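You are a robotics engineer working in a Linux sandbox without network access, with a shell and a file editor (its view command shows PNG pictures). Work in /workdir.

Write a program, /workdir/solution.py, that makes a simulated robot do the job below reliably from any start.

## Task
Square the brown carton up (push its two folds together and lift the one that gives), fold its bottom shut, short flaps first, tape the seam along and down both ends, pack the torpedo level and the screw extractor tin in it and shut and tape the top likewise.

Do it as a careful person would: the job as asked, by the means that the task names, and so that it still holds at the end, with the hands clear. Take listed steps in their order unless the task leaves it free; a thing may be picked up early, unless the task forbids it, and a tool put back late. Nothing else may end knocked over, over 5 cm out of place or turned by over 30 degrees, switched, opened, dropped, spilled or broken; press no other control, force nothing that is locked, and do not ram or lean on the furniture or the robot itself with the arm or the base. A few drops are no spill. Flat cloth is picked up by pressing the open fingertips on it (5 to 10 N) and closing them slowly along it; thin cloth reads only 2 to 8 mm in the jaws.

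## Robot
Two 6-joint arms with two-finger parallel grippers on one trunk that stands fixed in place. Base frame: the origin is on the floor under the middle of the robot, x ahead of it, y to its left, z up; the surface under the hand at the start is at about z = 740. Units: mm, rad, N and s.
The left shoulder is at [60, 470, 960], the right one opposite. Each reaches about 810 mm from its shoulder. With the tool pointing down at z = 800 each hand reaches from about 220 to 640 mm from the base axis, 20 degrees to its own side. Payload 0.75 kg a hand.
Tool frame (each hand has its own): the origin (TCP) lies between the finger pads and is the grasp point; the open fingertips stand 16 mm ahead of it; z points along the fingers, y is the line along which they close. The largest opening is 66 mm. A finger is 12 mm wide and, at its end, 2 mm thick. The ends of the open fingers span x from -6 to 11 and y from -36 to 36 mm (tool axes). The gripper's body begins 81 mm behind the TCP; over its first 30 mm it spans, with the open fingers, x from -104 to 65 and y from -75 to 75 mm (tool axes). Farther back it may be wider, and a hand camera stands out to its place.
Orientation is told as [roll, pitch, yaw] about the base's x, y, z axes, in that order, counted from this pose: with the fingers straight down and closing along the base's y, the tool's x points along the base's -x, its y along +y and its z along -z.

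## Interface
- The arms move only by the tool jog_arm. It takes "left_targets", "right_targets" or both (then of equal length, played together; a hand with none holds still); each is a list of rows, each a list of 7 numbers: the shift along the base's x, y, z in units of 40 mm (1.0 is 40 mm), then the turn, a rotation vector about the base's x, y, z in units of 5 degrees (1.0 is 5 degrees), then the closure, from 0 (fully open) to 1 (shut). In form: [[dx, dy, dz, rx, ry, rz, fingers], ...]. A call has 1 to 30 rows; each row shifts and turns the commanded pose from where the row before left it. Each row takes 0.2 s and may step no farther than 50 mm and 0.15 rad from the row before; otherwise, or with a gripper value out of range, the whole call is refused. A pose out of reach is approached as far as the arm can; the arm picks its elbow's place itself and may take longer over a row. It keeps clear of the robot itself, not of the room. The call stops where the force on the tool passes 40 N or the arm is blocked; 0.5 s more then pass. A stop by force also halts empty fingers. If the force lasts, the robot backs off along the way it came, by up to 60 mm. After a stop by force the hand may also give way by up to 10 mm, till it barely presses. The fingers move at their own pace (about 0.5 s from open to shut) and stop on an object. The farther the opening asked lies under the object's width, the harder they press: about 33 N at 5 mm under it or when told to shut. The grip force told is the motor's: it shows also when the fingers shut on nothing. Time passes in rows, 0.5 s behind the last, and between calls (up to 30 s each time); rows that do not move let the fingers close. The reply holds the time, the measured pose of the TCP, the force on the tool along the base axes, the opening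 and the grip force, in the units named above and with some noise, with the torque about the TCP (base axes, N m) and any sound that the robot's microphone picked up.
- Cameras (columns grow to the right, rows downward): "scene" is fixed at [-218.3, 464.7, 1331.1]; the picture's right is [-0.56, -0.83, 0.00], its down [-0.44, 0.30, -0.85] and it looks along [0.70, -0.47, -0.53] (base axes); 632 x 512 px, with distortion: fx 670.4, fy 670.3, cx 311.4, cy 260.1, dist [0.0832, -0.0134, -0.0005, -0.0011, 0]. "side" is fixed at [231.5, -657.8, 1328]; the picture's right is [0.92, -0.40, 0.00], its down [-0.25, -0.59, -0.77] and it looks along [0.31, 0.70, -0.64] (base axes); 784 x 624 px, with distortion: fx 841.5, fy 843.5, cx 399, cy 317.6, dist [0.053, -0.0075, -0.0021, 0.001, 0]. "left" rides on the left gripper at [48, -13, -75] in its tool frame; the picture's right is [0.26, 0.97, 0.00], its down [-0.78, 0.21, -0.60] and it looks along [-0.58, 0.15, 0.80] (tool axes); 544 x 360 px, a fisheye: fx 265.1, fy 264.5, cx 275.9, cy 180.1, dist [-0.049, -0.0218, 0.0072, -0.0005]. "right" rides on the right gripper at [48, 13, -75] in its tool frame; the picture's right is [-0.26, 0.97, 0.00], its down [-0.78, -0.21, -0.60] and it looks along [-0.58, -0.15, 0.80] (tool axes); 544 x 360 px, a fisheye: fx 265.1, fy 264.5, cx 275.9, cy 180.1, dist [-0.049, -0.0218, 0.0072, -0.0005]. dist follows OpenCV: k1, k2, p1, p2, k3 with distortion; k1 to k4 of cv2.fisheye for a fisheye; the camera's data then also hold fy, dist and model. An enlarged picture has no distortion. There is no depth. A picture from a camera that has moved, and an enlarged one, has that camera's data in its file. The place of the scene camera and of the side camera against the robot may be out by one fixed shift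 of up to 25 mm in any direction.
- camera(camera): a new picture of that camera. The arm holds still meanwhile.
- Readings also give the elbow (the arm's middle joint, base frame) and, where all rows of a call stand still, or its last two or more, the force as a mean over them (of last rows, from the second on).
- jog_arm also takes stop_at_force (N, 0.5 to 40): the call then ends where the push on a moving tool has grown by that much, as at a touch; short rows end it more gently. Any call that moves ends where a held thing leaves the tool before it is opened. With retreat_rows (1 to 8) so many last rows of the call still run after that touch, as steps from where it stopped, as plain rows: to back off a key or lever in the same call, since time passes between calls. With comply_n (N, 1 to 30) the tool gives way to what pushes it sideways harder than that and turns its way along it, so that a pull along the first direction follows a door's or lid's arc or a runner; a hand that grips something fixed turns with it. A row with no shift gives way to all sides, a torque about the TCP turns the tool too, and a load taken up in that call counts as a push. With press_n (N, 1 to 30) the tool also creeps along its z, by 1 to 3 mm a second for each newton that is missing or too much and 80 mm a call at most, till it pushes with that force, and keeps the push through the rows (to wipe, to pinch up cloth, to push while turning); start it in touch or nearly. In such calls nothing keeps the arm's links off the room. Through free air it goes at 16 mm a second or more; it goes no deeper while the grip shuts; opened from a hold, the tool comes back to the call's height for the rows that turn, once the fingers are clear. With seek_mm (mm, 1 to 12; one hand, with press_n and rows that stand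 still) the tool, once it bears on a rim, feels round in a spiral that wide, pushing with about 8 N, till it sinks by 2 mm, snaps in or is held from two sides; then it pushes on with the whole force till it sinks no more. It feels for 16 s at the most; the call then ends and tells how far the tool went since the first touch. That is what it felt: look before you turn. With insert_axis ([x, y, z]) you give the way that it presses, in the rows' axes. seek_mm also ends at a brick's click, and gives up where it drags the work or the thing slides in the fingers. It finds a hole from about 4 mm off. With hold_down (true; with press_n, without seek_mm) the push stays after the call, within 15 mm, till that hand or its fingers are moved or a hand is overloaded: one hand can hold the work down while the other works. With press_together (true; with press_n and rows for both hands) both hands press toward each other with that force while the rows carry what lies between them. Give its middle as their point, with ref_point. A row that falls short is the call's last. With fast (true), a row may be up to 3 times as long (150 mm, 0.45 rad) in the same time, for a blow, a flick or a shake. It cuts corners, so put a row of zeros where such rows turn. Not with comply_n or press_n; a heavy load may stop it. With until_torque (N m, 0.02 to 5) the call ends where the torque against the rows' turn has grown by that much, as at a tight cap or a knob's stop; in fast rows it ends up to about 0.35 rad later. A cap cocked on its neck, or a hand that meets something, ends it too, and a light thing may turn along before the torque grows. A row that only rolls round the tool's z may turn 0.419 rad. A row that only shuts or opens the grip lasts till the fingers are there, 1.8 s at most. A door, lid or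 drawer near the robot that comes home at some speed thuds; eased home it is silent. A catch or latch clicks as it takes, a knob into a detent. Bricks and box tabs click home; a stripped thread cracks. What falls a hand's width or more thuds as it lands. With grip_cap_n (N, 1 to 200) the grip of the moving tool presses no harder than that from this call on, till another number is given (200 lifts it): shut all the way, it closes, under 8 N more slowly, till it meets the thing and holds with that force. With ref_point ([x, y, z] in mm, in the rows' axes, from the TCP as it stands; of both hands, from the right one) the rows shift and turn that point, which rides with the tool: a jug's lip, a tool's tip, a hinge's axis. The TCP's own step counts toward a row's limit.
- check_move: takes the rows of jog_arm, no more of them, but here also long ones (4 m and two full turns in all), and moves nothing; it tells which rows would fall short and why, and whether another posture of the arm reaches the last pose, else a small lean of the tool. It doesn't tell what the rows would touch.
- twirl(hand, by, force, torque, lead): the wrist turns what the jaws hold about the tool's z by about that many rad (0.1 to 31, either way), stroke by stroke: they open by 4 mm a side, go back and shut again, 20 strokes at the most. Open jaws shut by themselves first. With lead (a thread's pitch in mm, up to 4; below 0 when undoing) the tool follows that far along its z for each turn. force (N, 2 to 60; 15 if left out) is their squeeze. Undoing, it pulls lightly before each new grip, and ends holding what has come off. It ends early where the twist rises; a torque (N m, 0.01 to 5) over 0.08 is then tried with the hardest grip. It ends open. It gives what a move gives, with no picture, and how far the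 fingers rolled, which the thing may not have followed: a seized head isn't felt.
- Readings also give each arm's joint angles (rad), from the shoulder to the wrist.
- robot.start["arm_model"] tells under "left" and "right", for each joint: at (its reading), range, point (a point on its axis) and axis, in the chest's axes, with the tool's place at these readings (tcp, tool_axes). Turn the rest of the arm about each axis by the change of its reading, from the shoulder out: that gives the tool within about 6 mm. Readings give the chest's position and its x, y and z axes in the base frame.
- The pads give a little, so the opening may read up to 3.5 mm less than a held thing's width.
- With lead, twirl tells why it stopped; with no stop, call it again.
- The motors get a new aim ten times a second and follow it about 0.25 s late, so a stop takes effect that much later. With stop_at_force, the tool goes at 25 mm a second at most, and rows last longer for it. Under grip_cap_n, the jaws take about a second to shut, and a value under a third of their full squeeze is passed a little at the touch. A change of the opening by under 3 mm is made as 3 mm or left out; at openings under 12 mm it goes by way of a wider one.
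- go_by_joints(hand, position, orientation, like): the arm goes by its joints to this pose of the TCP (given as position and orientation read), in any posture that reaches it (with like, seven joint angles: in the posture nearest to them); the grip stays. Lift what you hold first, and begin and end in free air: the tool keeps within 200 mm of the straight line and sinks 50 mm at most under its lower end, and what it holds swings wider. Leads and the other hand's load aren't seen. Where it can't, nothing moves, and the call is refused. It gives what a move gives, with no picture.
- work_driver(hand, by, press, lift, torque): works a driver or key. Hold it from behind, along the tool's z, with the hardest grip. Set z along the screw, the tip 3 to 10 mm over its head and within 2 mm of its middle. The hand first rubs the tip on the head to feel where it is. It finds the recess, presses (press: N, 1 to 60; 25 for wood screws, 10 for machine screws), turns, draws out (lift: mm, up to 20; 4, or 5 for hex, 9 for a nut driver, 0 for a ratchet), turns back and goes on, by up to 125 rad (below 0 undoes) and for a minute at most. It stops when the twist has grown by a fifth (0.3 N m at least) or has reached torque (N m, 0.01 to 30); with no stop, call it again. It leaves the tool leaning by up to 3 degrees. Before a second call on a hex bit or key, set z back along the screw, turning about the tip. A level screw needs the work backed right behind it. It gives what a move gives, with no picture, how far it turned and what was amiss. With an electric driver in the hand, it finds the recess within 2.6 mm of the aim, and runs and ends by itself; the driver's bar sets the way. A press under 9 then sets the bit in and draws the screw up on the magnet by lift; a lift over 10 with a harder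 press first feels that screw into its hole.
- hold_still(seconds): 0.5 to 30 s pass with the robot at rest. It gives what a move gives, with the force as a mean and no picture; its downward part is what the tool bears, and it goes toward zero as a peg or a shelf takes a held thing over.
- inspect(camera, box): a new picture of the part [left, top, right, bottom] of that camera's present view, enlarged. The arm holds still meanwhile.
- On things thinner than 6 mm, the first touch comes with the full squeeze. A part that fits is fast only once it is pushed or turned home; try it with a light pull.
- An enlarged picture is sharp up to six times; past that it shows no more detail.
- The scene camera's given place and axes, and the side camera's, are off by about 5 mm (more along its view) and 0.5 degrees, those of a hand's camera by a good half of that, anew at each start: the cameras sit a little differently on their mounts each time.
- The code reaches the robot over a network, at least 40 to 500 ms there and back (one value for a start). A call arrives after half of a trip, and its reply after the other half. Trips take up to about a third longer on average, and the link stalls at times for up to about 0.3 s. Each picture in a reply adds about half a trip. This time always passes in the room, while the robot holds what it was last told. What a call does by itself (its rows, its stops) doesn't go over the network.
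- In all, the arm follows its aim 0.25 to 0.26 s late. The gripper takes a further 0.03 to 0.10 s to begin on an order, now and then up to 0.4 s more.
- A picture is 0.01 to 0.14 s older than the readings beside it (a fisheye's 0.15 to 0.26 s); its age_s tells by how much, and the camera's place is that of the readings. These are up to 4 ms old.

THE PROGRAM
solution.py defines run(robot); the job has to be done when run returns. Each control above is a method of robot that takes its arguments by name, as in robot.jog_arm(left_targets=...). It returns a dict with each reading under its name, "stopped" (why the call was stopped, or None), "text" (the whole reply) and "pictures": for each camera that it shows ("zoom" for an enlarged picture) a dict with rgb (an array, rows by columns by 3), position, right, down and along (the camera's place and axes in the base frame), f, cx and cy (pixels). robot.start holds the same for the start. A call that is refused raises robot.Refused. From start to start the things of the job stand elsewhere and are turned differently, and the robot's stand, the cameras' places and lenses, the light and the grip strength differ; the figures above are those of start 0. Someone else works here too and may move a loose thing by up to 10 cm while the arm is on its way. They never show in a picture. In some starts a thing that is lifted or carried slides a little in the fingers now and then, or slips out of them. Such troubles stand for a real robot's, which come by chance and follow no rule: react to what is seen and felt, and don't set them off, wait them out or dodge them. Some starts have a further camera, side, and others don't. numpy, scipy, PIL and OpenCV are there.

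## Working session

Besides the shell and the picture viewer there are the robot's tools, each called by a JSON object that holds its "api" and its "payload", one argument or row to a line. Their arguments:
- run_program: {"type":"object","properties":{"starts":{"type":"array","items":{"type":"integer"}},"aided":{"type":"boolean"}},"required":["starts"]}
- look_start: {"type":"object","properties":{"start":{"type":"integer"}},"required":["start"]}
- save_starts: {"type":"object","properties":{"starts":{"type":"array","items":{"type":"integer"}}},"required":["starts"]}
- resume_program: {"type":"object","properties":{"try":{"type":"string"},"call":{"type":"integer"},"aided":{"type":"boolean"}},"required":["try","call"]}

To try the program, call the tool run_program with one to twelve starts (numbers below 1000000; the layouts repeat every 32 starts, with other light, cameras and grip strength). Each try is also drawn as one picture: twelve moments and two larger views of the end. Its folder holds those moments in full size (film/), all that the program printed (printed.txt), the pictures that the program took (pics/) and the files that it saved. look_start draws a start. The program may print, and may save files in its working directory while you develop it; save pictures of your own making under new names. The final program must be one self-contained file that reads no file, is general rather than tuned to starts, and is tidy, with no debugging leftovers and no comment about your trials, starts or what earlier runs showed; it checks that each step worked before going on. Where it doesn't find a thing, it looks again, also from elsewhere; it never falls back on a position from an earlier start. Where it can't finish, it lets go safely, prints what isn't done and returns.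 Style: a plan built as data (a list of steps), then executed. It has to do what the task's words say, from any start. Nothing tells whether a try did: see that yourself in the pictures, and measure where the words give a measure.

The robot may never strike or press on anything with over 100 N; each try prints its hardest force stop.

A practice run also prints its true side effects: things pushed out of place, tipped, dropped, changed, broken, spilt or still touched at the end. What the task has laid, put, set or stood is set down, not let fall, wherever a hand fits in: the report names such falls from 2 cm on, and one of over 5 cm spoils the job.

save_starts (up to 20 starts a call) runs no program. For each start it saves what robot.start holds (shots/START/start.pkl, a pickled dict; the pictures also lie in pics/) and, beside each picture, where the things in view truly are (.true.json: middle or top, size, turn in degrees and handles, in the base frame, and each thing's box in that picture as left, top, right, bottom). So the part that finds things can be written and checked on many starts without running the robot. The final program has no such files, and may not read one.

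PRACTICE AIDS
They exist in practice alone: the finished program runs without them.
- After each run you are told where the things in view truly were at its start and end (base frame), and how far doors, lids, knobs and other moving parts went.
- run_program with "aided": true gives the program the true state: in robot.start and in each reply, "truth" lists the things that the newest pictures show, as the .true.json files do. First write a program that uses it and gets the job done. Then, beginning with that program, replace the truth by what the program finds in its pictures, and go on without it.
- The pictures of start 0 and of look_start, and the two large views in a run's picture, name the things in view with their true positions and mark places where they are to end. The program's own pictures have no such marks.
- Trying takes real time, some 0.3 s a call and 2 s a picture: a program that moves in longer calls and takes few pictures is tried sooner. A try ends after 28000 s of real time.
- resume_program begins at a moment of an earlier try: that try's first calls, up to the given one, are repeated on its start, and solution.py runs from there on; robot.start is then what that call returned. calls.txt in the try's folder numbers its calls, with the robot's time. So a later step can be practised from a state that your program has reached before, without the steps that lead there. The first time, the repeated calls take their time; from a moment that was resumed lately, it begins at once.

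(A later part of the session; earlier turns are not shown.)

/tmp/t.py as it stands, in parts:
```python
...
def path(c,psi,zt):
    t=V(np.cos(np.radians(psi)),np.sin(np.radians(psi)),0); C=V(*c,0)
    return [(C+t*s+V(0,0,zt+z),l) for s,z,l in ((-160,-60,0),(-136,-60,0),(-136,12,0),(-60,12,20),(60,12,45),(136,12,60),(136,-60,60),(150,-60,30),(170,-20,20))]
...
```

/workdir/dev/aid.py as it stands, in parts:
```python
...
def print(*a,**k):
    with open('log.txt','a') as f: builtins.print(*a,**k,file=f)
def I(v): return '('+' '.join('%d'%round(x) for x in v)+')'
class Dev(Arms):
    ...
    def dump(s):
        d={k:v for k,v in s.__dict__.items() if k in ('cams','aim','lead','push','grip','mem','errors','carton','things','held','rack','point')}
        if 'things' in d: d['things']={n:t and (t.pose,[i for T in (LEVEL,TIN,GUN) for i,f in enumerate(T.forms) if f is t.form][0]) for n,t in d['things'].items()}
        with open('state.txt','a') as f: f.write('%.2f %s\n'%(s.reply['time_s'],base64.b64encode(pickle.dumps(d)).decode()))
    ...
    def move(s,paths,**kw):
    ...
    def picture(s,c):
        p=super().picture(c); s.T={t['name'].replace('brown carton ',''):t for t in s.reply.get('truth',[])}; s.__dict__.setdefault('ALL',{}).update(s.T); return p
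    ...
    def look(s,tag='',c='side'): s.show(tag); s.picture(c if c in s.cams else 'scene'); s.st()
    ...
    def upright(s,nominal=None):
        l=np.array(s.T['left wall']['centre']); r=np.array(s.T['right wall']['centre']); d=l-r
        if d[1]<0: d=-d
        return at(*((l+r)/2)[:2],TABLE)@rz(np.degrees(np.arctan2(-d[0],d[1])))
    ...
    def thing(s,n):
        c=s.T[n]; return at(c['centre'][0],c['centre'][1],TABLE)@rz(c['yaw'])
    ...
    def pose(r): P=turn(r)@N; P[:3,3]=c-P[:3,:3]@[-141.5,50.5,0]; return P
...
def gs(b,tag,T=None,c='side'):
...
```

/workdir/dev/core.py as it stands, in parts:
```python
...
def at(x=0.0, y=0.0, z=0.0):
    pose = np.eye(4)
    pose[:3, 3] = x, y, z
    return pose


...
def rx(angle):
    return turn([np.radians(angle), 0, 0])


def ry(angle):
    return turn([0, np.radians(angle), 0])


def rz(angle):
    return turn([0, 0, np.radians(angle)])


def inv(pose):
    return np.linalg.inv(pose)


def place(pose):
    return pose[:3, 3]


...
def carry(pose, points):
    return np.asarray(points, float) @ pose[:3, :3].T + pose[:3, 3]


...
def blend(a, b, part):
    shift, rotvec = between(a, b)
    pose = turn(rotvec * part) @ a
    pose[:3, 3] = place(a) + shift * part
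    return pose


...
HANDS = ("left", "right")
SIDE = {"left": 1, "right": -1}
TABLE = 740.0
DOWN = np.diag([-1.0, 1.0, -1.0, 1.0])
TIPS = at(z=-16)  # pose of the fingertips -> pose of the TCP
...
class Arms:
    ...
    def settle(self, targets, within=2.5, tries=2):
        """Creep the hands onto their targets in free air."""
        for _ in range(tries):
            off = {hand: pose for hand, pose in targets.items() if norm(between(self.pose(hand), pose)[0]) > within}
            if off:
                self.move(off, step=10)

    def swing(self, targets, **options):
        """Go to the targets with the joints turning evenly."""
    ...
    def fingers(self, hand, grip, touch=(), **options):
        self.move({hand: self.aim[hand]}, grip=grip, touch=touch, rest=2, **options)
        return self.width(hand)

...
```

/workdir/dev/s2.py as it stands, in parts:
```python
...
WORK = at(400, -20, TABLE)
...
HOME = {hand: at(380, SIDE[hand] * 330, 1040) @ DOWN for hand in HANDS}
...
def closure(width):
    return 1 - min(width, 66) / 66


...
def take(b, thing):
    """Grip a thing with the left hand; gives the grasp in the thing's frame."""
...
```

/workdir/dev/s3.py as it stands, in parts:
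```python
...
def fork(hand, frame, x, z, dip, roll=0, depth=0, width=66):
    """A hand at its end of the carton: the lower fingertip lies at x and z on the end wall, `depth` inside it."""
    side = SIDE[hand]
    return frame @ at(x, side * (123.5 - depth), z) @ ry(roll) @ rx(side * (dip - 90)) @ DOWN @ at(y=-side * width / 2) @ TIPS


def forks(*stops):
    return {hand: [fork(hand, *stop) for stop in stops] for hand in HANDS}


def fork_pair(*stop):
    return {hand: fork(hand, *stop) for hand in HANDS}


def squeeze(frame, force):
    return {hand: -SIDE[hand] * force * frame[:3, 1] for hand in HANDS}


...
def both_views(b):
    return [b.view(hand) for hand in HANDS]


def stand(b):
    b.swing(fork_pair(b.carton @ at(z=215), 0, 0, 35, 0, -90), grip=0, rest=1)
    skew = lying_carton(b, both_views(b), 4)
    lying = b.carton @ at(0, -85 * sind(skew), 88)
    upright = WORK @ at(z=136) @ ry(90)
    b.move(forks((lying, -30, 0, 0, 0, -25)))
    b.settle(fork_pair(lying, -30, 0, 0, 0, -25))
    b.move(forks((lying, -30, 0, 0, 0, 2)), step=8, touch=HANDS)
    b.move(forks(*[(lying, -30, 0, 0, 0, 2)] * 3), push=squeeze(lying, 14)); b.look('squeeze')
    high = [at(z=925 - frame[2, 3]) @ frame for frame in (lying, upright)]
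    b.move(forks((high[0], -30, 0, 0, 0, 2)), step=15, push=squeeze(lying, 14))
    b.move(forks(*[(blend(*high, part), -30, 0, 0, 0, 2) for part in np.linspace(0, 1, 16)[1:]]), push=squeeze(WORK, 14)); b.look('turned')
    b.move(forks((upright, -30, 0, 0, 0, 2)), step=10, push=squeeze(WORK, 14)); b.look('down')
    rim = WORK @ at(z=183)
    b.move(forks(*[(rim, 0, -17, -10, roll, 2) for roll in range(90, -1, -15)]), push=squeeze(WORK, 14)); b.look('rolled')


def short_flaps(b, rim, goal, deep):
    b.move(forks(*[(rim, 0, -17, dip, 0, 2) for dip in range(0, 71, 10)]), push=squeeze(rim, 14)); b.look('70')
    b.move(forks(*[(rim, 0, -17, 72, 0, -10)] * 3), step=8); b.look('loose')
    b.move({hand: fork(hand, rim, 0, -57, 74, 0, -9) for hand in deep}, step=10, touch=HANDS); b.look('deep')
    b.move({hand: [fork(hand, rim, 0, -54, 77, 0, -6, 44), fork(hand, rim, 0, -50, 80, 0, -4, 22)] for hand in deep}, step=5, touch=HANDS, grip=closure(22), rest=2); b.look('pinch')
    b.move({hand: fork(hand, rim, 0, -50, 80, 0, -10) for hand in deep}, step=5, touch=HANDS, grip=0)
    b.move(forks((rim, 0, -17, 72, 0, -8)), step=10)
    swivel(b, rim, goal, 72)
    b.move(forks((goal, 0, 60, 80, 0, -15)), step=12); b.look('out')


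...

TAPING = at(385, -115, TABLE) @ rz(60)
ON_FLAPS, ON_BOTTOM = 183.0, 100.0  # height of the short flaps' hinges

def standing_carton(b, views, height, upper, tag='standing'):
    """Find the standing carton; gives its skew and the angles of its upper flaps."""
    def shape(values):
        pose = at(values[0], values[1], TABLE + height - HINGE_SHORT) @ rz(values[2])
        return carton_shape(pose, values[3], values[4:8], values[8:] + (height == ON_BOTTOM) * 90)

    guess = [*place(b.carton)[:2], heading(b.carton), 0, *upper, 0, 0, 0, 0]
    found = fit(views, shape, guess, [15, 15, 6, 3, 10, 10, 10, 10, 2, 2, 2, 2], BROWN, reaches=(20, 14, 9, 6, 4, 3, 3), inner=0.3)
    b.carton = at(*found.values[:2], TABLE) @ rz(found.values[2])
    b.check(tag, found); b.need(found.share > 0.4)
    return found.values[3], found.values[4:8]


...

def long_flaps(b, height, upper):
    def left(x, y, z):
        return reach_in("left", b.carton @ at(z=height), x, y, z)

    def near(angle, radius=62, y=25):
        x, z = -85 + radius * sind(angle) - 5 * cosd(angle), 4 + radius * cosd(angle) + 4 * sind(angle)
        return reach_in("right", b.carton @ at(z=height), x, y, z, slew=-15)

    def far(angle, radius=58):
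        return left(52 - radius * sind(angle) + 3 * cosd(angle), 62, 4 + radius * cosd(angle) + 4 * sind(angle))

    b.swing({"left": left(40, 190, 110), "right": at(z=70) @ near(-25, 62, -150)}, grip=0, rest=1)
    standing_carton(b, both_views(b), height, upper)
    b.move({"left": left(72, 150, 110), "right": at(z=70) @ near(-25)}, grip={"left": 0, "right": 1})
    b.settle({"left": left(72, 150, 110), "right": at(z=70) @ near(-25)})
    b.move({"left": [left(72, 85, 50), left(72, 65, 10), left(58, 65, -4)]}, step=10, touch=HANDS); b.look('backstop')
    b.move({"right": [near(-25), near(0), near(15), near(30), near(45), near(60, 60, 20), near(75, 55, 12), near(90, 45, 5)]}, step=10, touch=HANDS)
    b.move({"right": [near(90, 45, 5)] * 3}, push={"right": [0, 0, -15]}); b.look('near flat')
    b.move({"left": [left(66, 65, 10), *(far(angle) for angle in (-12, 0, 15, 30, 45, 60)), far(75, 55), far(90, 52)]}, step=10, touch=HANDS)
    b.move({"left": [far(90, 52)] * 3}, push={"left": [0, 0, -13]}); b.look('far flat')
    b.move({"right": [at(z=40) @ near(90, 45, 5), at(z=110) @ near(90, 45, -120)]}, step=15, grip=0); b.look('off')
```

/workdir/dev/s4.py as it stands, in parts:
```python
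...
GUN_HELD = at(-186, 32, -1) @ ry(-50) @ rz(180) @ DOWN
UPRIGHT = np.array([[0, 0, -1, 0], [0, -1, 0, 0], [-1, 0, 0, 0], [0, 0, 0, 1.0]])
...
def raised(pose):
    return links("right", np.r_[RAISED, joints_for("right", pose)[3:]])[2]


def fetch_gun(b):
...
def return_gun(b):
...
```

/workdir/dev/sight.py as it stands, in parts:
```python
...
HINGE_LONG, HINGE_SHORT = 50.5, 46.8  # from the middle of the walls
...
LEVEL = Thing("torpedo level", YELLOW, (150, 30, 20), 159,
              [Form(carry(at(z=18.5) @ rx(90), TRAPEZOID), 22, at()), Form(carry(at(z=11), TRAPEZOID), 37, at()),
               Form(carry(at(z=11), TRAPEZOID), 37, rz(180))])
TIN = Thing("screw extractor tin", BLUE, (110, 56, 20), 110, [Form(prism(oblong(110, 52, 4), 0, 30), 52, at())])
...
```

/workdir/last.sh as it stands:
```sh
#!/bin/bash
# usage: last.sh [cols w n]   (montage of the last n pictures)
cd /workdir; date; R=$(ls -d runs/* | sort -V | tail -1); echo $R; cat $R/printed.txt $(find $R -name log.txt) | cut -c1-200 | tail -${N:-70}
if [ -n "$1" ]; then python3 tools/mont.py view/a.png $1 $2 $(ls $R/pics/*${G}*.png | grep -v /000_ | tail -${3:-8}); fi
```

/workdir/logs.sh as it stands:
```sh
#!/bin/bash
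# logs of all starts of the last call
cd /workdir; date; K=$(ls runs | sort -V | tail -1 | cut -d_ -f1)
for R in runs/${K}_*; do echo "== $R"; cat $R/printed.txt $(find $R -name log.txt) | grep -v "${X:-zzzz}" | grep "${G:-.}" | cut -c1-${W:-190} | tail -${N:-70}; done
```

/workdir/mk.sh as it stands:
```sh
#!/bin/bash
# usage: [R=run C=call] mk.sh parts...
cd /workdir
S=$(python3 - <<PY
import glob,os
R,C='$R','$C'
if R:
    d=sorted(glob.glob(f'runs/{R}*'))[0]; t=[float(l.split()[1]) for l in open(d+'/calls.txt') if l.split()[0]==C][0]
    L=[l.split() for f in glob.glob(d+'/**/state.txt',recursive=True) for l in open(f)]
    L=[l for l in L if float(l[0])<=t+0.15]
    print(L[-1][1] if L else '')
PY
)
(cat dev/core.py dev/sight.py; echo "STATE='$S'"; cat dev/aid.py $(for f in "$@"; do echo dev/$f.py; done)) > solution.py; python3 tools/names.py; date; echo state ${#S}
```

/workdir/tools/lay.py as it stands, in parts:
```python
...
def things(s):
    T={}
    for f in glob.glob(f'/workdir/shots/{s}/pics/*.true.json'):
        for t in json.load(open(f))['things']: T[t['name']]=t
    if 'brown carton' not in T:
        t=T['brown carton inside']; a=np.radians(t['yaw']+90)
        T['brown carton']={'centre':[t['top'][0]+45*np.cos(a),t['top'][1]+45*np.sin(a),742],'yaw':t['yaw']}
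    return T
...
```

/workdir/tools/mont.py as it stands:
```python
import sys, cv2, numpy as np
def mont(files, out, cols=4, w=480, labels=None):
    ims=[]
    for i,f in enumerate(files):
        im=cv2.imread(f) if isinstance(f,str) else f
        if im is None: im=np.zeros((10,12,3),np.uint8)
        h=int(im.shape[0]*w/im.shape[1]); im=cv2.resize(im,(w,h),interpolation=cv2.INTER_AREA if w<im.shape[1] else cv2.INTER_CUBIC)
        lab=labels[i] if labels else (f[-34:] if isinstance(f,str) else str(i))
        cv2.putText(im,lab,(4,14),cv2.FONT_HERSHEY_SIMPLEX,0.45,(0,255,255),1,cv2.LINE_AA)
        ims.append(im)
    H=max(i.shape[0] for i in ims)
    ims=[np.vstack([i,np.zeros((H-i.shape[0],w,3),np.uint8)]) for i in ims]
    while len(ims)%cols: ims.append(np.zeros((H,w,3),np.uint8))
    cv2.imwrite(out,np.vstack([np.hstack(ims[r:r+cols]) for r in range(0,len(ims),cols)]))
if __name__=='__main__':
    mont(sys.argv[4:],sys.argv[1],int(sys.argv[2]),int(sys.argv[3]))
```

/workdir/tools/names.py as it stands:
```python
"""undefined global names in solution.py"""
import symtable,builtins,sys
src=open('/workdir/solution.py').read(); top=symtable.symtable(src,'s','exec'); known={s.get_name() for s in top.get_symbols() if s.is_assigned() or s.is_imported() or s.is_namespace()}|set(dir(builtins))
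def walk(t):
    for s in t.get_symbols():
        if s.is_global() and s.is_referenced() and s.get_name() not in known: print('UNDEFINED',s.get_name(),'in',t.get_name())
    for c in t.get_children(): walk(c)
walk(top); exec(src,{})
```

```bash
cd /workdir && python3 - <<'E'
s=open('dev/s3.py').read()
a=s.index("def short_flaps"); e=s.index("TAPING = at(")
s=s[:a]+'''def short_flaps(b):
    """Lever both short flaps in with the upper fingers and crease the right one, so that it stays down."""
    rim = b.carton @ at(z=b.height)
    b.move(forks(*[(rim, 0, -17, dip, 0, 2) for dip in range(0, 67, 11)]), push=squeeze(rim, 14)); b.look('66')
    b.move(forks(*[(rim, 0, -17, 66, 0, -10)] * 3), step=8)

    def deep(depth):
        return {"left": fork("left", rim, 0, -55, 68, 0, depth) @ rz(-20), "right": fork("right", rim, 0, -48, 78, 0, depth, 25) @ rz(20)}

    b.move(deep(-7), step=8, touch=HANDS); b.look('deep')
    b.move(deep(3), step=5, touch=HANDS)
    b.fingers("right", closure(25), touch=HANDS); b.look('pinch')
    b.fingers("right", 0, touch=HANDS)
    b.move(deep(-7), step=5, touch=HANDS)
    b.move(forks((rim, 0, -14, 66, 0, -8)), step=10); b.look('up')


def swivel(b, goal):
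    """Clamp the end walls and slide the carton to another place."""
    start, end = (pose @ at(z=b.height - 14) for pose in (b.carton, goal))
    b.move(forks((start, 0, 0, 66, 0, 2)), step=8, touch=HANDS)
    b.move(forks(*[(start, 0, 0, 66, 0, 2)] * 3), push=squeeze(start, 12))
    for parts in np.linspace(0, 1, 13)[1:].reshape(3, 4):
        frames = [blend(start, end, part) for part in parts]
        b.move(forks(*[(frame, 0, 3, 66, 0, 2) for frame in frames]), step=15, push=squeeze(frames[-1], 12))
    b.move(forks(*[(end, 0, 0, 66, 0, 2)] * 2), push=squeeze(end, 12)); b.look('yawed')
    b.move(forks((end, 0, 0, 66, 0, -10)), step=6)
    b.move(forks((end, 0, 70, 75, 0, -20)), step=12); b.look('out')
    b.carton = goal


'''+s[e:]
s=s.replace("def standing_carton(b, views, height, upper, tag='standing'):","def standing_carton(b, views, upper, tag='standing'):").replace("TABLE + height - HINGE_SHORT","TABLE + b.height - HINGE_SHORT").replace("(height == ON_BOTTOM)","(b.height == ON_BOTTOM)")
s=s.replace("def long_flaps(b, height, upper):","def long_flaps(b):").replace("at(z=height)","at(z=b.height)").replace("standing_carton(b, both_views(b), height, upper)","standing_carton(b, both_views(b), [0, 92, 0, 50])")
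s=s.replace('''    b.move(forks(*[(rim, 0, -17, -10, roll, 2) for roll in range(90, -1, -15)]), push=squeeze(WORK, 14)); b.look('rolled')''','''    b.move(forks(*[(rim, 0, -17, -10, roll, 2) for roll in range(90, -1, -15)]), push=squeeze(WORK, 14)); b.look('rolled')
    b.carton, b.height = WORK, ON_FLAPS''')
open('dev/s3.py','w').write(s)
s=open('dev/aid.py').read()
s=s.replace("'rack','point')","'rack','point','height')")
open('dev/aid.py','w').write(s)
E
cat >> dev/s4.py <<'E'
def tape(b):
    hand, top = "right", b.carton @ at(z=b.height + 6)

    def gun(y, z, lean):
        return top @ at(0, y, z) @ rx(-lean) @ UPRIGHT @ b.held

    def roll(stops, along=0, up=0, step=8):
        b.move({hand: [gun(*stop) for stop in stops]}, step=step, touch=[hand], push={hand: top[:3, :3] @ [0, along, up]})

    def press(x, y, z):
        return top @ at(x, y, z) @ ry(50) @ rz(180) @ DOWN @ TIPS

    b.held = GUN_HELD
    b.swing({hand: raised(gun(-165, 30, 0))})
    b.swing({hand: gun(-165, 30, 0)})
    b.move({hand: gun(-160, -62, -5)}, step=15)
    b.held = inv(gs(b, 'before', top)) @ b.pose(hand); b.picture('left'); b.picture('right')
    b.carton = b.mem @ b.upright(); top = b.carton @ at(z=b.height + 6)
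    b.point[hand] = place(inv(b.held))
    b.move({hand: gun(-150, -62, -5)}, step=8)
    b.settle({hand: gun(-150, -62, -5)}, within=1.5)
    roll([(-135, -62, -5)] * 3, 10, step=5); gs(b, 'wall', top)
    roll([(-135, -10, -5)], 10, 2); gs(b, 'risen', top)
    roll([(-134, 4, -5), (-130, 13, -5), (-122, 14, -5)], 6, step=5)
    roll([(-110, 12, -5), (-90, 12, -5), (0, 12, -10)], 3, -12); gs(b, 'half', top)
    b.move({"left": [at(z=30) @ b.aim["left"], top @ at(20, 60, 60) @ inv(top) @ b.aim["left"]]})
    b.swing({"left": press(90, 50, 50)}); b.look('shifted')
    b.move({"left": [press(66, 40, 15), press(62, 40, 0)]}, step=10)
    b.move({"left": [press(62, 40, 0)] * 3}, push={"left": [0, 0, -11]})
    roll([(60, 12, 0), (100, 12, 30), (115, 12, 57)], 3, -11); gs(b, 'end', top)
    roll([(132, 12, 57), (142, 8, 57)], 2, -6, step=5)
    roll([(143, -4, 57), (140, -18, 57)], 0, -3, step=5); gs(b, 'over', top)
    roll([(135, -18, 59)] * 3, -10, -2, step=5)
    roll([(135, -62, 59)], -10, -3); gs(b, 'down', top)
    roll([(135, -62, 45), (137, -62, 33)], -6); gs(b, 'cut', top)
    roll([(165, -60, 35), (170, 40, 30)], step=15)
    b.point[hand] = np.zeros(3)
    b.move({"left": at(z=60) @ b.aim["left"]}, step=15)
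    b.swing({"left": HOME["left"]})
E
cat > dev/s5.py <<'E'


# ---------------------------------------------------------------- turning over and packing

PACKING = at(385, 0, TABLE)


def swivel_back(b):
    rim = b.carton @ at(z=b.height)
    b.swing(fork_pair(rim, 0, 80, 66, 0, -25), grip=0, rest=1)
    standing_carton(b, both_views(b), [90] * 4)
    rim = b.carton @ at(z=b.height)
    b.move(forks((rim, 0, 30, 66, 0, -14), (rim, 0, -14, 66, 0, -12)), step=12)
    swivel(b, PACKING)


def turn_over(b):
    def pads(*stops):
        """Both fingertips of each hand side by side on an end wall."""
        return {hand: [frame @ at(0, SIDE[hand] * (123.5 - depth)) @ rx(SIDE[hand] * (dip - 90)) @ rz(90 * SIDE[hand]) @ DOWN @ at(-2) @ TIPS
                       for frame, dip, depth in stops] for hand in HANDS}

    b.move(forks((b.carton, 0, b.height + 40, 66, 0, -80)))
    b.move(pads((b.carton @ at(z=150), 35, -60)), rest=1)
    standing_carton(b, both_views(b), [90] * 4)
    start, end = b.carton @ at(z=109), PACKING @ at(z=80) @ ry(-180)
    b.move(pads((start, 32, -20)), step=15)
    b.settle({hand: path[0] for hand, path in pads((start, 32, -20)).items()})
    b.move(pads((start, 32, 0)), step=8, touch=HANDS)
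    b.move(pads(*[(start, 32, 0)] * 3), push=squeeze(start, 14)); b.look('squeeze')
    b.move(pads((at(z=65) @ start, 15, 0)), step=12, push=squeeze(start, 14)); b.look('lifted')
    b.move(pads(*[(blend(b.carton, PACKING, part) @ at(z=174) @ ry(-180 * part), 15 - 30 * part, 0) for part in np.linspace(0, 1, 31)[1:]]),
           push=squeeze(PACKING, 14)); b.look('turned')
    b.move(pads((at(z=30) @ end, -28, 0), (at(z=-3) @ end, -30, 0)), step=10, push=squeeze(PACKING, 14)); b.look('down')
    b.move(pads((end, -30, -10), (end, -30, -15)), step=6)
    b.move(pads((at(z=20) @ end, -30, -40), (at(z=140) @ end, -35, -80))); b.look('off')
    b.carton, b.height = PACKING, ON_BOTTOM


def open_carton(b):
    b.swing(fork_pair(b.carton @ at(z=215), 0, 0, 35, 0, -90), grip=0, rest=1)
    return standing_carton(b, both_views(b), [0] * 4)


def pack(b, thing, side):
    hand = "left"
    skew, flaps = open_carton(b)
    b.swing({hand: HOME[hand]})

    def inside(x, y, z, cant=0, tilt=0):
        """x is that of the gripper's body, which only just fits between the long flaps."""
        return b.carton @ at(side * x, y, z + 96) @ ry(-side * cant) @ at(z=-96) @ rx(-tilt) @ rz(-90) @ DOWN

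    grasp = take(b, thing); print('grasp', I(place(grasp)), grasp[2, 2])
    width = b.things[thing.name].form.width
    b.move({hand: at(z=60) @ b.aim[hand]}, step=15)
    b.swing({hand: inside(0, 130, 238, 0, 6)})
    b.move({hand: inside(0, 12, 238, 0, 6)}); b.look('above')
    b.move({hand: inside(0, 12, 140, 8, 3)}, step=15)
    b.settle({hand: inside(0, 12, 140, 8, 3)}); b.look('entering'); b.picture('left')
    b.move({hand: [inside(0, 20, 80, 12), inside(0, 26, 50, 16), inside(0, 26, 28 + width / 7, 16)]}, step=10); b.look('down')
    b.fingers(hand, closure(width + 10))
    b.move({hand: [inside(0, 26, 80, 12), inside(0, 20, 140, 8, 3), inside(0, 20, 225, 0, 6)]}, step=15, rest=1); b.look('out'); b.picture('left')
    t = b.T.get(thing.name)
    if t: print('  thing at', I(carry(inv(b.upright()), t['centre'])), t['yaw'], t['tilt'])
    b.move({hand: inside(0, 180, 235, 0, 6)})


def close_top(b):
    open_carton(b)
    rim = b.carton @ at(z=b.height)
    b.move(forks((rim, 0, 20, 15, 0, -50), (rim, 0, -17, 0, 0, -25)))
    b.settle(fork_pair(rim, 0, -17, 0, 0, -25))
    b.move(forks((rim, 0, -17, 0, 0, 2)), step=8, touch=HANDS)
E
cat > dev/e1.py <<'E'
def main(b):
    b.height=183; b.point['right']=np.zeros(3)
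    return_gun(b); swivel_back(b); turn_over(b); pack(b,TIN,-1); pack(b,LEVEL,1); close_top(b); short_flaps(b); swivel(b,TAPING); long_flaps(b); fetch_gun(b); tape(b); return_gun(b)
E
tail -3 runs/061_start19/calls.txt; R=061 C=$(tail -2 runs/061_start19/calls.txt | head -1 | cut -d' ' -f1) ./mk.sh s1 s2 s3 s4 s5 e1
```

```text
207 328.9 s jog_arm
208 329.1 s camera
209 329.3 s inspect
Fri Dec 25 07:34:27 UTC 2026
state 3240
```

```bash
cd /workdir && python3 - <<'E'
s=open('dev/s5.py').read()
s=s.replace('''    b.move({hand: at(z=60) @ b.aim[hand]}, step=15)
    b.swing({hand: inside(0, 130, 238, 0, 6)})
    b.move({hand: inside(0, 12, 238, 0, 6)}); b.look('above')''','''    b.move({hand: at(z=210) @ b.aim[hand]}, step=20)
    b.swing({hand: inside(0, 12, 238, 0, 6)}); b.look('above')''')
open('dev/s5.py','w').write(s)
E
R=061 C=208 ./mk.sh s1 s2 s3 s4 s5 e1
```

```text
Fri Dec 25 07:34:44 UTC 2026
state 3240
```

{"api": "resume_program", "payload": {
  "try": "061_start19",
  "call": 208,
  "aided": true
}}

```text
start 19: the program ran to its end; ended at 399 s after 35 calls; force stops 1, the hardest at 40 N; side effects: none; picture: runs/062_start19/film.png
truly, at the start (base frame, mm): brown carton middle [356.0, -142.0, 742.0], turned -91.0 degrees; torpedo level middle [343.0, 150.0, 759.0], turned -143.0 degrees; brown carton inside top [311.0, -141.0, 828.0], turned -91.0 degrees; screw extractor tin middle [520.0, 143.0, 755.0], turned -100.0 degrees; brown carton left wall middle [357.0, -106.0, 749.0], turned to 2.0 degrees (shut 90.0, open 0.0); brown carton left bottom flap middle [267.0, -105.0, 749.0], turned to 0.0 degrees (shut 90.0, open 0.0); brown carton front bottom flap middle [262.0, -140.0, 742.0], turned to 0.0 degrees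 (shut 90.0, open 0.0); brown carton left top flap middle [447.0, -108.0, 749.0], turned to 0.0 degrees (shut 90.0, open 0.0); brown carton front top flap middle [450.0, -143.0, 742.0], turned to 0.0 degrees (shut 90.0, open 0.0); brown carton back wall middle [353.0, -311.0, 752.0], turned to 178.0 degrees (shut 90.0, open 0.0); brown carton back bottom flap middle [259.0, -310.0, 752.0], turned to 0.0 degrees (shut 90.0, open 0.0); brown carton back top flap middle [447.0, -313.0, 752.0], turned to 0.0 degrees (shut 90.0, open 0.0); brown carton right wall middle [352.0, -347.0, 745.0], turned to 2.0 degrees (shut 90.0, open 0.0); brown carton right bottom flap middle [263.0, -345.0, 745.0], turned to -0.0 degrees (shut 90.0, open 0.0); brown carton right top flap middle [442.0, -348.0, 745.0], turned to -0.0 degrees (shut 90.0, open 0.0)
truly, at the end (base frame, mm): brown carton middle [324.0, -8.0, 876.0], turned -88.0 degrees; torpedo level middle [338.0, 239.0, 759.0], turned 178.0 degrees; brown carton inside top [411.0, -5.0, 921.0], turned -88.0 degrees; screw extractor tin middle [532.0, 236.0, 755.0], turned -180.0 degrees; brown carton left wall middle [406.0, 114.0, 876.0], turned to 87.7 degrees (shut 90.0, open 0.0); brown carton right wall middle [415.0, -130.0, 876.0], turned to 87.7 degrees (shut 90.0, open 0.0); brown carton left bottom flap middle [406.0, 71.0, 923.0], turned to 89.9 degrees (shut 90.0, open 0.0); brown carton right bottom flap middle [415.0, -86.0, 923.0], turned to 89.9 degrees (shut 90.0, open 0.0); brown carton front bottom flap middle [367.0, -6.0, 927.0], turned to 90.2 degrees (shut 90.0, open 0.0); brown carton left top flap middle [406.0, 114.0, 787.0], turned to 0.1 degrees (shut 90.0, open 0.0); brown carton right top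 flap middle [415.0, -130.0, 787.0], turned to -0.1 degrees (shut 90.0, open 0.0); brown carton back bottom flap middle [454.0, -9.0, 927.0], turned to 90.2 degrees (shut 90.0, open 0.0); brown carton back wall middle [498.0, -8.0, 876.0], turned to 92.3 degrees (shut 90.0, open 0.0); brown carton front top flap middle [323.0, -8.0, 783.0], turned to -0.9 degrees (shut 90.0, open 0.0); brown carton back top flap middle [495.0, -8.0, 783.0], turned to 3.5 degrees (shut 90.0, open 0.0); leaflet middle [717.0, -166.0, 873.0], turned -95.0 degrees
truly, parts that move: brown carton left wall turns from 90 (shut) to 0 (open) degrees: 2 at the start, 2 to 87.8 on the way, 87.7 at the end; brown carton left bottom flap turns from 90 (shut) to 0 (open) degrees: 0 at the start, 0 to 90 on the way, 89.9 at the end; brown carton front bottom flap turns from 90 (shut) to 0 (open) degrees: 0 at the start, 0 to 90.2 on the way, 90.2 at the end; brown carton left top flap turns from 90 (shut) to 0 (open) degrees: 0 at the start, 0 to 0.1 on the way, 0.1 at the end; brown carton front top flap turns from 90 (shut) to 0 (open) degrees: 0 at the start, -0.9 to 1.3 on the way, -0.9 at the end; brown carton back wall turns from 90 (shut) to 0 (open) degrees: 178 at the start, 92.2 to 178 on the way, 92.3 at the end; brown carton back bottom flap turns from 90 (shut) to 0 (open) degrees: 0 at the start, 0 to 90.3 on the way, 90.2 at the end; brown carton back top flap turns from 90 (shut) to 0 (open) degrees: 0 at the start, 0 to 3.5 on the way, 3.5 at the end
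```

```bash
cd /workdir && N=120 ./last.sh 6 320 36
```

```text
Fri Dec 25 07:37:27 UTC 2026
runs/062_start19
above t=344/15 | r (462 -544 856) e (-17 1 14) (0 -1 -1) F (2 0 2) w 21.6 
     inhand (10 3 -16) (0 4 1) 
down t=348/19 | r (483 -547 773) e (4 -2 9) (0 -1 -1) F (-14 2 16) w 21.8 
     inhand (1 1 36) (0 -12 0) 
   WARN {'right beyond': 15}
  check standing (399 -111 61 2 85 85 86 81 0 0 0 0) share 0.70 n 151 true (395 -110) 61
   carton (345 -187 876) yaw -29.0 tilt 90 wall 87.8 bottom LRFB 90 90 90 90 top LRFB 0 0 1 1
   WARN {'right beyond': 20}
yawed t=379/47 | l (386 99 936) e (1 1 -1) (1 2 0) F (5 9 6) w 66.1 | r (386 -102 935) e (1 -4 -2) (-2 0 0) F (9 -7 4) w 66.1 
   carton (294 -1 877) yaw -90.0 tilt 89 wall 87.8 bottom LRFB 90 90 90 90 top LRFB 0 0 1 1
out t=382/52 | l (387 113 1003) e (2 -3 0) (0 0 0) F (-1 1 -7) w 66.1 | r (387 -115 1001) e (2 1 -2) (0 0 0) F (-3 -5 -6) w 66.1 
   carton (291 -8 876) yaw -90.0 tilt 90 wall 87.8 bottom LRFB 90 90 90 90 top LRFB 0 0 1 0
  check standing (382 -7 1 2 87 90 90 90 0 1 0 0) share 0.82 n 119 true (383 -9) 0
   carton (291 -8 876) yaw -90.0 tilt 90 wall 87.8 bottom LRFB 90 90 90 90 top LRFB 0 0 1 0
squeeze t=393/65 | l (384 135 853) e (4 4 -3) (0 -1 0) F (-11 26 4) w 66.1 | r (385 -150 852) e (2 -5 -4) (0 0 0) F (-7 -25 1) w 66.1 
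   carton (293 -11 876) yaw -87.0 tilt 90 wall 87.8 bottom LRFB 90 90 90 90 top LRFB 0 0 1 0
lifted t=395/69 | l (382 135 909) e (2 3 -7) (1 0 0) F (10 16 -7) w 66.1 | r (385 -150 909) e (2 -3 -7) (-1 0 0) F (11 -16 -8) w 66.1 
   carton (293 -10 880) yaw -87.0 tilt 90 wall 87.8 bottom LRFB 90 90 90 90 top LRFB 0 0 1 0
   TEXT ['stopped in row 15 (right hand): the force on the tool passed its limit at 40 N (the readings are from after the stop); the commanded pose is now the measured one']
```

```bash
cd /workdir && python3 tools/mont.py view/a.png 3 640 $(ls runs/062_start19/pics/*.png | tail -6)
```

```text
(no output)
```

View /workdir/view/a.png

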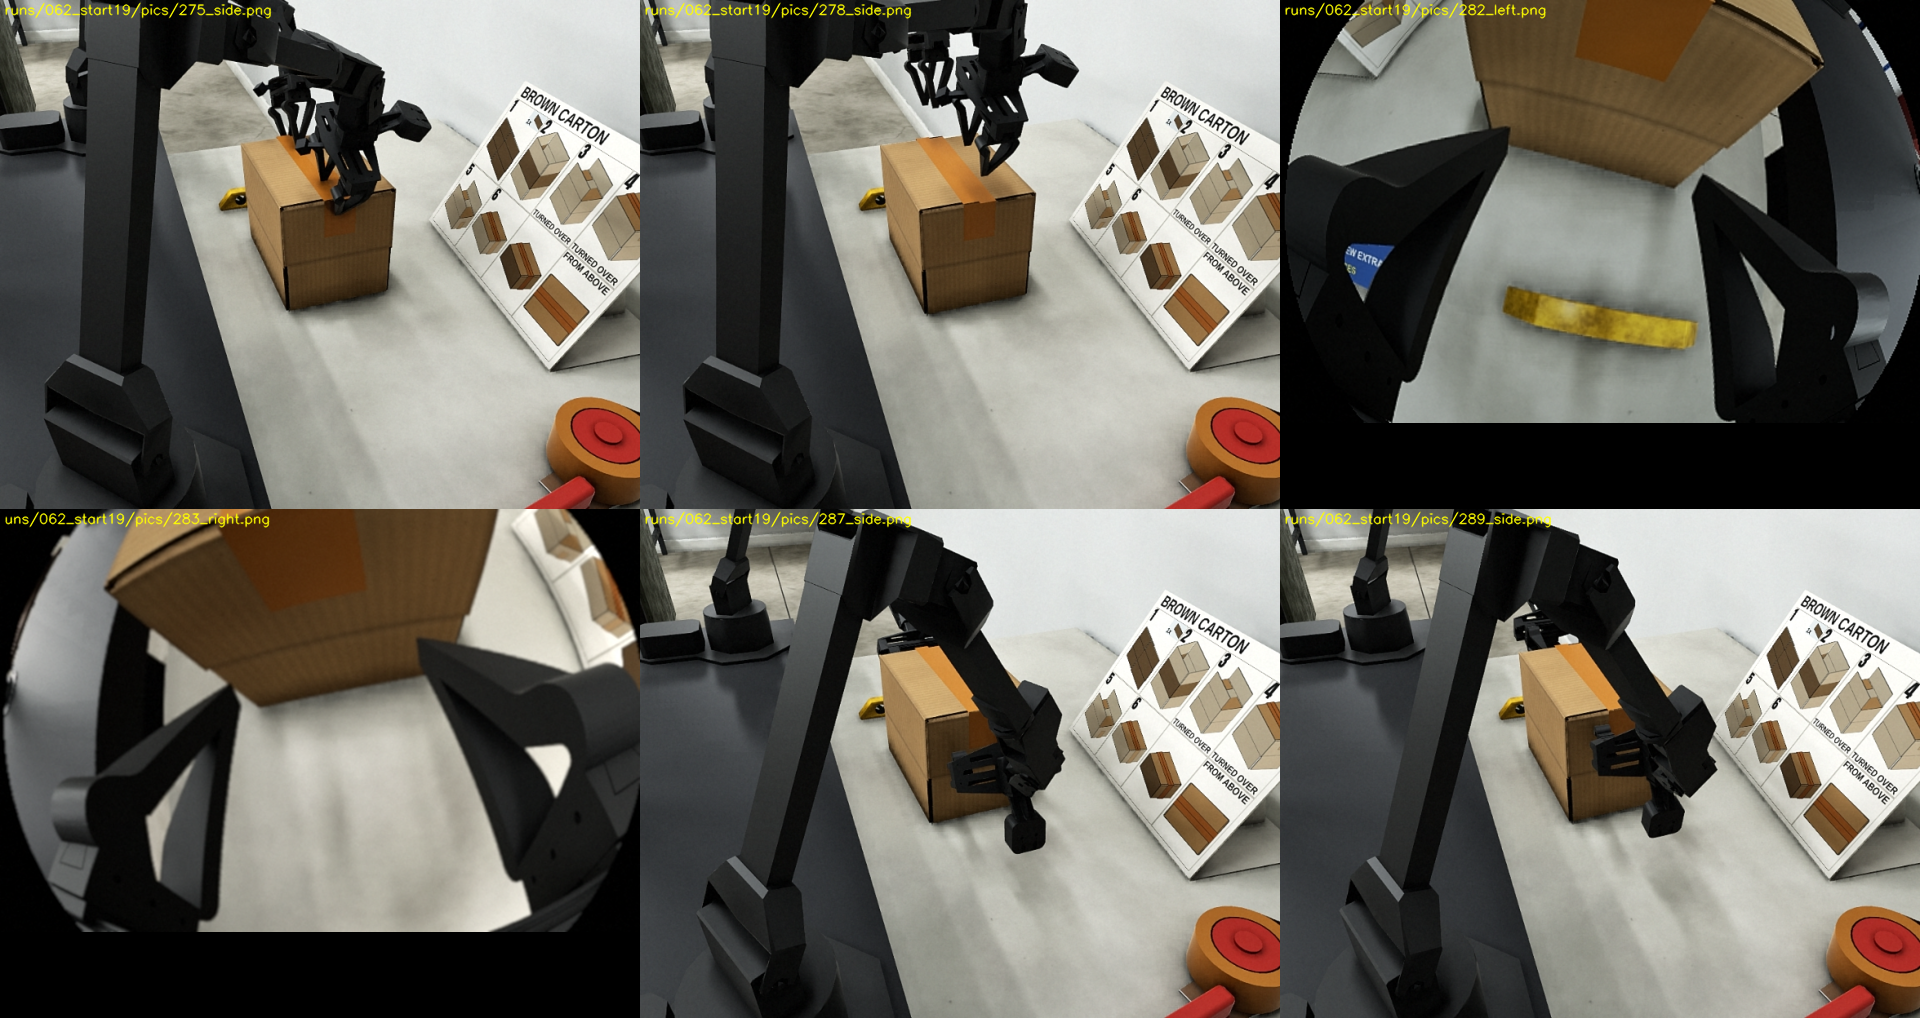

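```bash
cd /workdir && grep -l DROPPED runs/*/log.txt; grep -h -A1 "^squeeze\|^turned\|^down " runs/057_start19/log.txt | cut -c1-170; grep -n "left the tool" runs/0[45]*/log.txt | cut -c1-150; python3 tools/mont.py view/a.png 4 480 $(ls runs/062_start19/film/* | tail -4)
```

```text
squeeze t=151/70 | l (392 38 861) e (4 3 0) (-1 0 0) F (-8 29 7) w 65.0 | r (382 -244 861) e (2 -3 0) (0 0 0) F (-4 -22 -5) w 65.8 
   carton (411 -107 742) yaw -92.0 tilt 0 wall 90.4 bottom LRFB 0 0 0 0 top LRFB 0 0 1 0
turned t=157/79 | l (436 120 953) e (3 2 -2) (1 0 2) F (2 18 3) w 65.8 | r (437 -164 951) e (4 -7 -4) (0 0 -1) F (-11 -27 3) w 66.1 
   carton (316 -23 919) yaw -90.0 tilt 90 wall 89.2 bottom LRFB 0 0 0 0 top LRFB 0 0 1 0
down t=159/84 | l (438 121 909) e (5 3 3) (1 0 2) F (-11 26 7) w 65.8 | r (438 -163 910) e (5 -5 4) (0 0 -1) F (-10 -26 12) w 66.1 
   carton (316 -24 877) yaw -90.0 tilt 90 wall 91.2 bottom LRFB 0 0 0 0 top LRFB 0 0 1 1
runs/042_start19/log.txt:5:   TEXT ['stopped in row 6 (right hand): the held thing left the tool; the commanded pose is now the measured one']
runs/050_start19/log.txt:11:   TEXT ['stopped in row 10 (left hand): the held thing left the tool; the commanded pose is now the measured one']
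runs/058_start19/log.txt:7:   TEXT ['stopped in row 6 (left hand): the held thing left the tool; the commanded pose is now the measured one']
```

```bash
cd /workdir && tail -12 runs/062_start19/calls.txt; sed -n 1,16p runs/050_start19/log.txt | cut -c1-170
cat > dev/e1.py <<'E'
def main(b):
    b.strict=False
    def pads(*stops):
        return {hand: [frame @ at(0, SIDE[hand] * (123.5 - depth)) @ rx(SIDE[hand] * (dip - 90)) @ rz(90 * SIDE[hand]) @ DOWN @ at(-2) @ TIPS
                       for frame, dip, depth in stops] for hand in HANDS}
    start=b.carton@at(z=109)
    for dips in ((32,32,32),(26,20,15),(15,15,15),(32,32,32)):
        for z,dip in zip((20,40,65),dips):
            b.move(pads((at(z=z) @ start, dip, 0)), step=12, push=squeeze(start, 14)); b.look(f'lifted {z} {dip}')
        b.move(pads((start, 32, 0)), step=12, push=squeeze(start, 14)); b.look('down')
        b.move(pads((start, 32, -15),(start, 32, -15)), step=6); b.move(pads((start, 32, 0)), step=8, touch=HANDS)
        b.move(pads(*[(start, 32, 0)] * 3), push=squeeze(start, 14))
E
```

```text
232 381.9 s camera
233 383.3 s jog_arm
234 387.2 s jog_arm
235 387.4 s camera
236 387.7 s camera
237 390.0 s jog_arm
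238 391.3 s jog_arm
239 392.6 s jog_arm
240 392.8 s camera
241 394.7 s jog_arm
242 394.9 s camera
243 398.8 s jog_arm
cal 0.7188053131103516 [ 348. -147.    0.] [ 361.18 -139.18   -0.93   -0.01   -0.39    0.49   -1.22   -1.31   -0.17    1.43   -1.27    1.17   -0.15   -0.15   -0.14   -0.9
    0.05    0.37    0.13] 0.9170222854433381 [0.88 0.99 0.84 0.98 0.83 0.99 0.89 1.   0.89 0.92 0.9  0.96 0.89 1.  ]
  check torpedo level (348 153) err (0 0) 0.1
  check screw extractor tin (526 146) err (-1 1) -0.1
  check tape gun (657 -604) err (0 0) 0.3
  check torpedo level (344 152) err (3 -2) -0.3
grip t=50/64 | l (343 153 764) e (0 0 0) (0 0 0) F (-3 4 6) w 21.3 
set t=54/70 | l (340 241 768) e (0 1 4) (0 0 -1) F (3 -1 3) w 21.3 
  check screw extractor tin (525 148) err (-2 0) -0.1
grip t=68/85 | l (524 150 764) e (0 1 -1) (0 0 0) F (-3 1 6) w 51.5 
   TEXT ['stopped in row 10 (left hand): the held thing left the tool; the commanded pose is now the measured one']
```

```bash
cd /workdir && R=062 C=239 ./mk.sh s1 s2 s3 s4 s5 e1
```

```text
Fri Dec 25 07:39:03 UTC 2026
state 3252
```

{"api": "resume_program", "payload": {
  "try": "062_start19",
  "call": 239,
  "aided": true
}}

```text
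start 19: the program ran to its end; ended at 434 s after 44 calls; force stops 0; side effects: pa carton right is still touched; pa carton left is still touched; picture: runs/063_start19/film.png
truly, at the start (base frame, mm): brown carton middle [356.0, -142.0, 742.0], turned -91.0 degrees; torpedo level middle [343.0, 150.0, 759.0], turned -143.0 degrees; brown carton inside top [311.0, -141.0, 828.0], turned -91.0 degrees; screw extractor tin middle [520.0, 143.0, 755.0], turned -100.0 degrees; brown carton left wall middle [357.0, -106.0, 749.0], turned to 2.0 degrees (shut 90.0, open 0.0); brown carton left bottom flap middle [267.0, -105.0, 749.0], turned to 0.0 degrees (shut 90.0, open 0.0); brown carton front bottom flap middle [262.0, -140.0, 742.0], turned to 0.0 degrees (shut 90.0, open 0.0); brown carton left top flap middle [447.0, -108.0, 749.0], turned to 0.0 degrees (shut 90.0, open 0.0); brown carton front top flap middle [450.0, -143.0, 742.0], turned to 0.0 degrees (shut 90.0, open 0.0); brown carton back wall middle [353.0, -311.0, 752.0], turned to 178.0 degrees (shut 90.0, open 0.0); brown carton back bottom flap middle [259.0, -310.0, 752.0], turned to 0.0 degrees (shut 90.0, open 0.0); brown carton back top flap middle [447.0, -313.0, 752.0], turned to 0.0 degrees (shut 90.0, open 0.0); brown carton right wall middle [352.0, -347.0, 745.0], turned to 2.0 degrees (shut 90.0, open 0.0); brown carton right bottom flap middle [263.0, -345.0, 745.0], turned to -0.0 degrees (shut 90.0, open 0.0); brown carton right top flap middle [442.0, -348.0, 745.0], turned to -0.0 degrees (shut 90.0, open 0.0)
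truly, at the end (base frame, mm): brown carton middle [295.0, -11.0, 876.0], turned -87.0 degrees; torpedo level middle [338.0, 239.0, 759.0], turned 178.0 degrees; brown carton inside top [381.0, -7.0, 921.0], turned -87.0 degrees; screw extractor tin middle [532.0, 236.0, 755.0], turned -180.0 degrees; brown carton left wall middle [376.0, 112.0, 876.0], turned to 87.7 degrees (shut 90.0, open 0.0); brown carton right wall middle [388.0, -132.0, 876.0], turned to 87.7 degrees (shut 90.0, open 0.0); brown carton right top flap middle [388.0, -132.0, 787.0], turned to -0.0 degrees (shut 90.0, open 0.0); brown carton left top flap middle [376.0, 112.0, 787.0], turned to 0.0 degrees (shut 90.0, open 0.0); brown carton left bottom flap middle [376.0, 68.0, 923.0], turned to 89.8 degrees (shut 90.0, open 0.0); brown carton right bottom flap middle [387.0, -89.0, 923.0], turned to 89.8 degrees (shut 90.0, open 0.0); brown carton front bottom flap middle [338.0, -9.0, 927.0], turned to 90.1 degrees (shut 90.0, open 0.0); brown carton back bottom flap middle [425.0, -11.0, 927.0], turned to 90.0 degrees (shut 90.0, open 0.0); brown carton back wall middle [468.0, -9.0, 876.0], turned to 92.3 degrees (shut 90.0, open 0.0); brown carton front top flap middle [295.0, -11.0, 783.0], turned to 0.9 degrees (shut 90.0, open 0.0); brown carton back top flap middle [467.0, -9.0, 783.0], turned to 1.4 degrees (shut 90.0, open 0.0); leaflet middle [717.0, -166.0, 873.0], turned -95.0 degrees
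truly, parts that move: brown carton left wall turns from 90 (shut) to 0 (open) degrees: 2 at the start, 2 to 87.8 on the way, 87.7 at the end; brown carton left bottom flap turns from 90 (shut) to 0 (open) degrees: 0 at the start, 0 to 90 on the way, 89.8 at the end; brown carton front bottom flap turns from 90 (shut) to 0 (open) degrees: 0 at the start, 0 to 90.2 on the way, 90.1 at the end; brown carton left top flap turns from 90 (shut) to 0 (open) degrees: 0 at the start, 0 to 0 on the way, 0 at the end; brown carton front top flap turns from 90 (shut) to 0 (open) degrees: 0 at the start, -0.1 to 2.1 on the way, 0.9 at the end; brown carton back wall turns from 90 (shut) to 0 (open) degrees: 178 at the start, 92.2 to 178 on the way, 92.3 at the end; brown carton back bottom flap turns from 90 (shut) to 0 (open) degrees: 0 at the start, 0 to 90.3 on the way, 90 at the end; brown carton back top flap turns from 90 (shut) to 0 (open) degrees: 0 at the start, 0 to 1.5 on the way, 1.4 at the end
```

```bash
cd /workdir && W=135 ./logs.sh
```

```text
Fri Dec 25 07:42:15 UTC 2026
== runs/063_start19
lifted 20 32 t=393/1 | l (383 135 868) e (3 4 -7) (1 0 0) F (-2 24 -8) w 66.1 | r (384 -150 867) e (1 -4 -9) (-1 0 0) F (-4 -22 -8) w 6
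   carton (294 -11 876) yaw -87.0 tilt 90 wall 87.8 bottom LRFB 90 90 90 90 top LRFB 0 0 1 0
lifted 40 32 t=394/4 | l (383 135 889) e (3 4 -7) (1 0 0) F (-3 23 -7) w 66.1 | r (386 -150 889) e (2 -5 -7) (-1 0 0) F (-4 -22 -9) w 6
   carton (294 -11 876) yaw -87.0 tilt 90 wall 87.8 bottom LRFB 90 90 90 90 top LRFB 0 0 1 0
lifted 65 32 t=396/7 | l (385 135 913) e (5 4 -7) (1 0 0) F (-3 24 -9) w 66.1 | r (386 -150 913) e (3 -4 -8) (-1 0 0) F (-3 -23 -9) w 6
   carton (294 -11 876) yaw -87.0 tilt 90 wall 87.8 bottom LRFB 90 90 90 90 top LRFB 0 0 1 0
down t=398/11 | l (383 135 853) e (3 4 -3) (1 0 0) F (2 19 5) w 66.1 | r (384 -150 855) e (1 -4 -1) (0 0 0) F (5 -20 4) w 66.1 
   carton (294 -11 876) yaw -87.0 tilt 90 wall 87.8 bottom LRFB 90 90 90 90 top LRFB 0 0 1 0
lifted 20 26 t=403/17 | l (382 135 871) e (2 3 -3) (1 0 0) F (11 13 -9) w 66.1 | r (385 -150 870) e (2 -4 -4) (-1 0 0) F (10 -14 -8) w 
   carton (295 -11 876) yaw -87.0 tilt 90 wall 87.8 bottom LRFB 90 90 90 90 top LRFB 0 0 1 0
lifted 40 20 t=405/20 | l (382 135 889) e (2 3 -3) (1 0 0) F (11 14 -8) w 66.1 | r (386 -150 889) e (3 -3 -4) (-1 0 0) F (11 -13 -8) w 
   carton (294 -11 876) yaw -87.0 tilt 90 wall 87.8 bottom LRFB 90 90 90 90 top LRFB 0 0 1 0
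lifted 65 15 t=406/23 | l (383 135 913) e (3 3 -4) (1 0 0) F (10 15 -8) w 66.1 | r (386 -150 911) e (3 -3 -5) (-1 -1 0) F (11 -14 -9) w
   carton (294 -10 883) yaw -87.0 tilt 90 wall 87.8 bottom LRFB 90 90 90 90 top LRFB 0 0 1 0
down t=408/26 | l (384 135 859) e (4 4 3) (-1 -1 0) F (-9 27 4) w 66.1 | r (388 -150 858) e (5 -5 2) (0 -1 0) F (-10 -26 4) w 66.1 
   carton (295 -11 876) yaw -87.0 tilt 90 wall 87.7 bottom LRFB 90 90 90 90 top LRFB 0 0 1 0
lifted 20 15 t=414/34 | l (380 134 871) e (0 2 0) (1 -1 0) F (3 19 5) w 66.1 | r (384 -151 870) e (1 -4 -1) (-1 -1 -1) F (3 -20 4) w 66
   carton (295 -11 878) yaw -87.0 tilt 90 wall 87.8 bottom LRFB 90 90 90 90 top LRFB 0 0 1 0
lifted 40 15 t=415/36 | l (381 134 889) e (1 1 -3) (0 0 0) F (8 18 -9) w 66.1 | r (384 -150 887) e (1 -4 -4) (0 0 0) F (8 -18 -10) w 66
   carton (296 -11 897) yaw -87.0 tilt 91 wall 87.8 bottom LRFB 90 90 90 90 top LRFB 0 0 1 0
lifted 65 15 t=417/39 | l (382 134 913) e (2 2 -3) (1 0 0) F (6 19 -9) w 66.1 | r (385 -151 913) e (2 -4 -3) (0 0 0) F (6 -18 -9) w 66.
   carton (296 -11 921) yaw -87.0 tilt 91 wall 87.8 bottom LRFB 90 90 90 90 top LRFB 0 0 1 0
down t=419/42 | l (384 134 859) e (4 3 4) (0 -1 0) F (-10 26 4) w 66.1 | r (387 -151 859) e (4 -5 3) (0 -1 0) F (-10 -28 4) w 66.1 
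   carton (294 -12 876) yaw -87.0 tilt 90 wall 87.7 bottom LRFB 90 90 90 90 top LRFB 0 0 1 2
lifted 20 32 t=424/48 | l (383 134 872) e (3 4 -4) (0 0 0) F (-2 24 -8) w 66.1 | r (387 -150 871) e (4 -5 -5) (-1 0 0) F (-4 -24 -9) w 
   carton (294 -11 876) yaw -87.0 tilt 90 wall 87.7 bottom LRFB 90 90 90 90 top LRFB 0 0 1 1
lifted 40 32 t=426/51 | l (384 134 892) e (4 4 -4) (0 -1 0) F (-4 24 -7) w 66.1 | r (388 -150 891) e (5 -5 -5) (-1 -1 0) F (-3 -25 -9) 
   carton (294 -11 876) yaw -87.0 tilt 90 wall 87.7 bottom LRFB 90 90 90 90 top LRFB 0 0 1 1
lifted 65 32 t=427/55 | l (384 135 916) e (4 4 -4) (1 0 0) F (-4 24 -8) w 66.1 | r (388 -151 916) e (5 -5 -5) (-1 -1 0) F (-4 -24 -9) w
   carton (294 -11 876) yaw -87.0 tilt 90 wall 87.7 bottom LRFB 90 90 90 90 top LRFB 0 0 1 1
down t=429/58 | l (383 135 858) e (3 4 3) (0 -1 0) F (5 20 4) w 66.1 | r (386 -150 858) e (3 -5 2) (0 0 0) F (4 -20 5) w 66.1 
   carton (294 -11 876) yaw -87.0 tilt 90 wall 87.7 bottom LRFB 90 90 90 90 top LRFB 0 0 1 1
```

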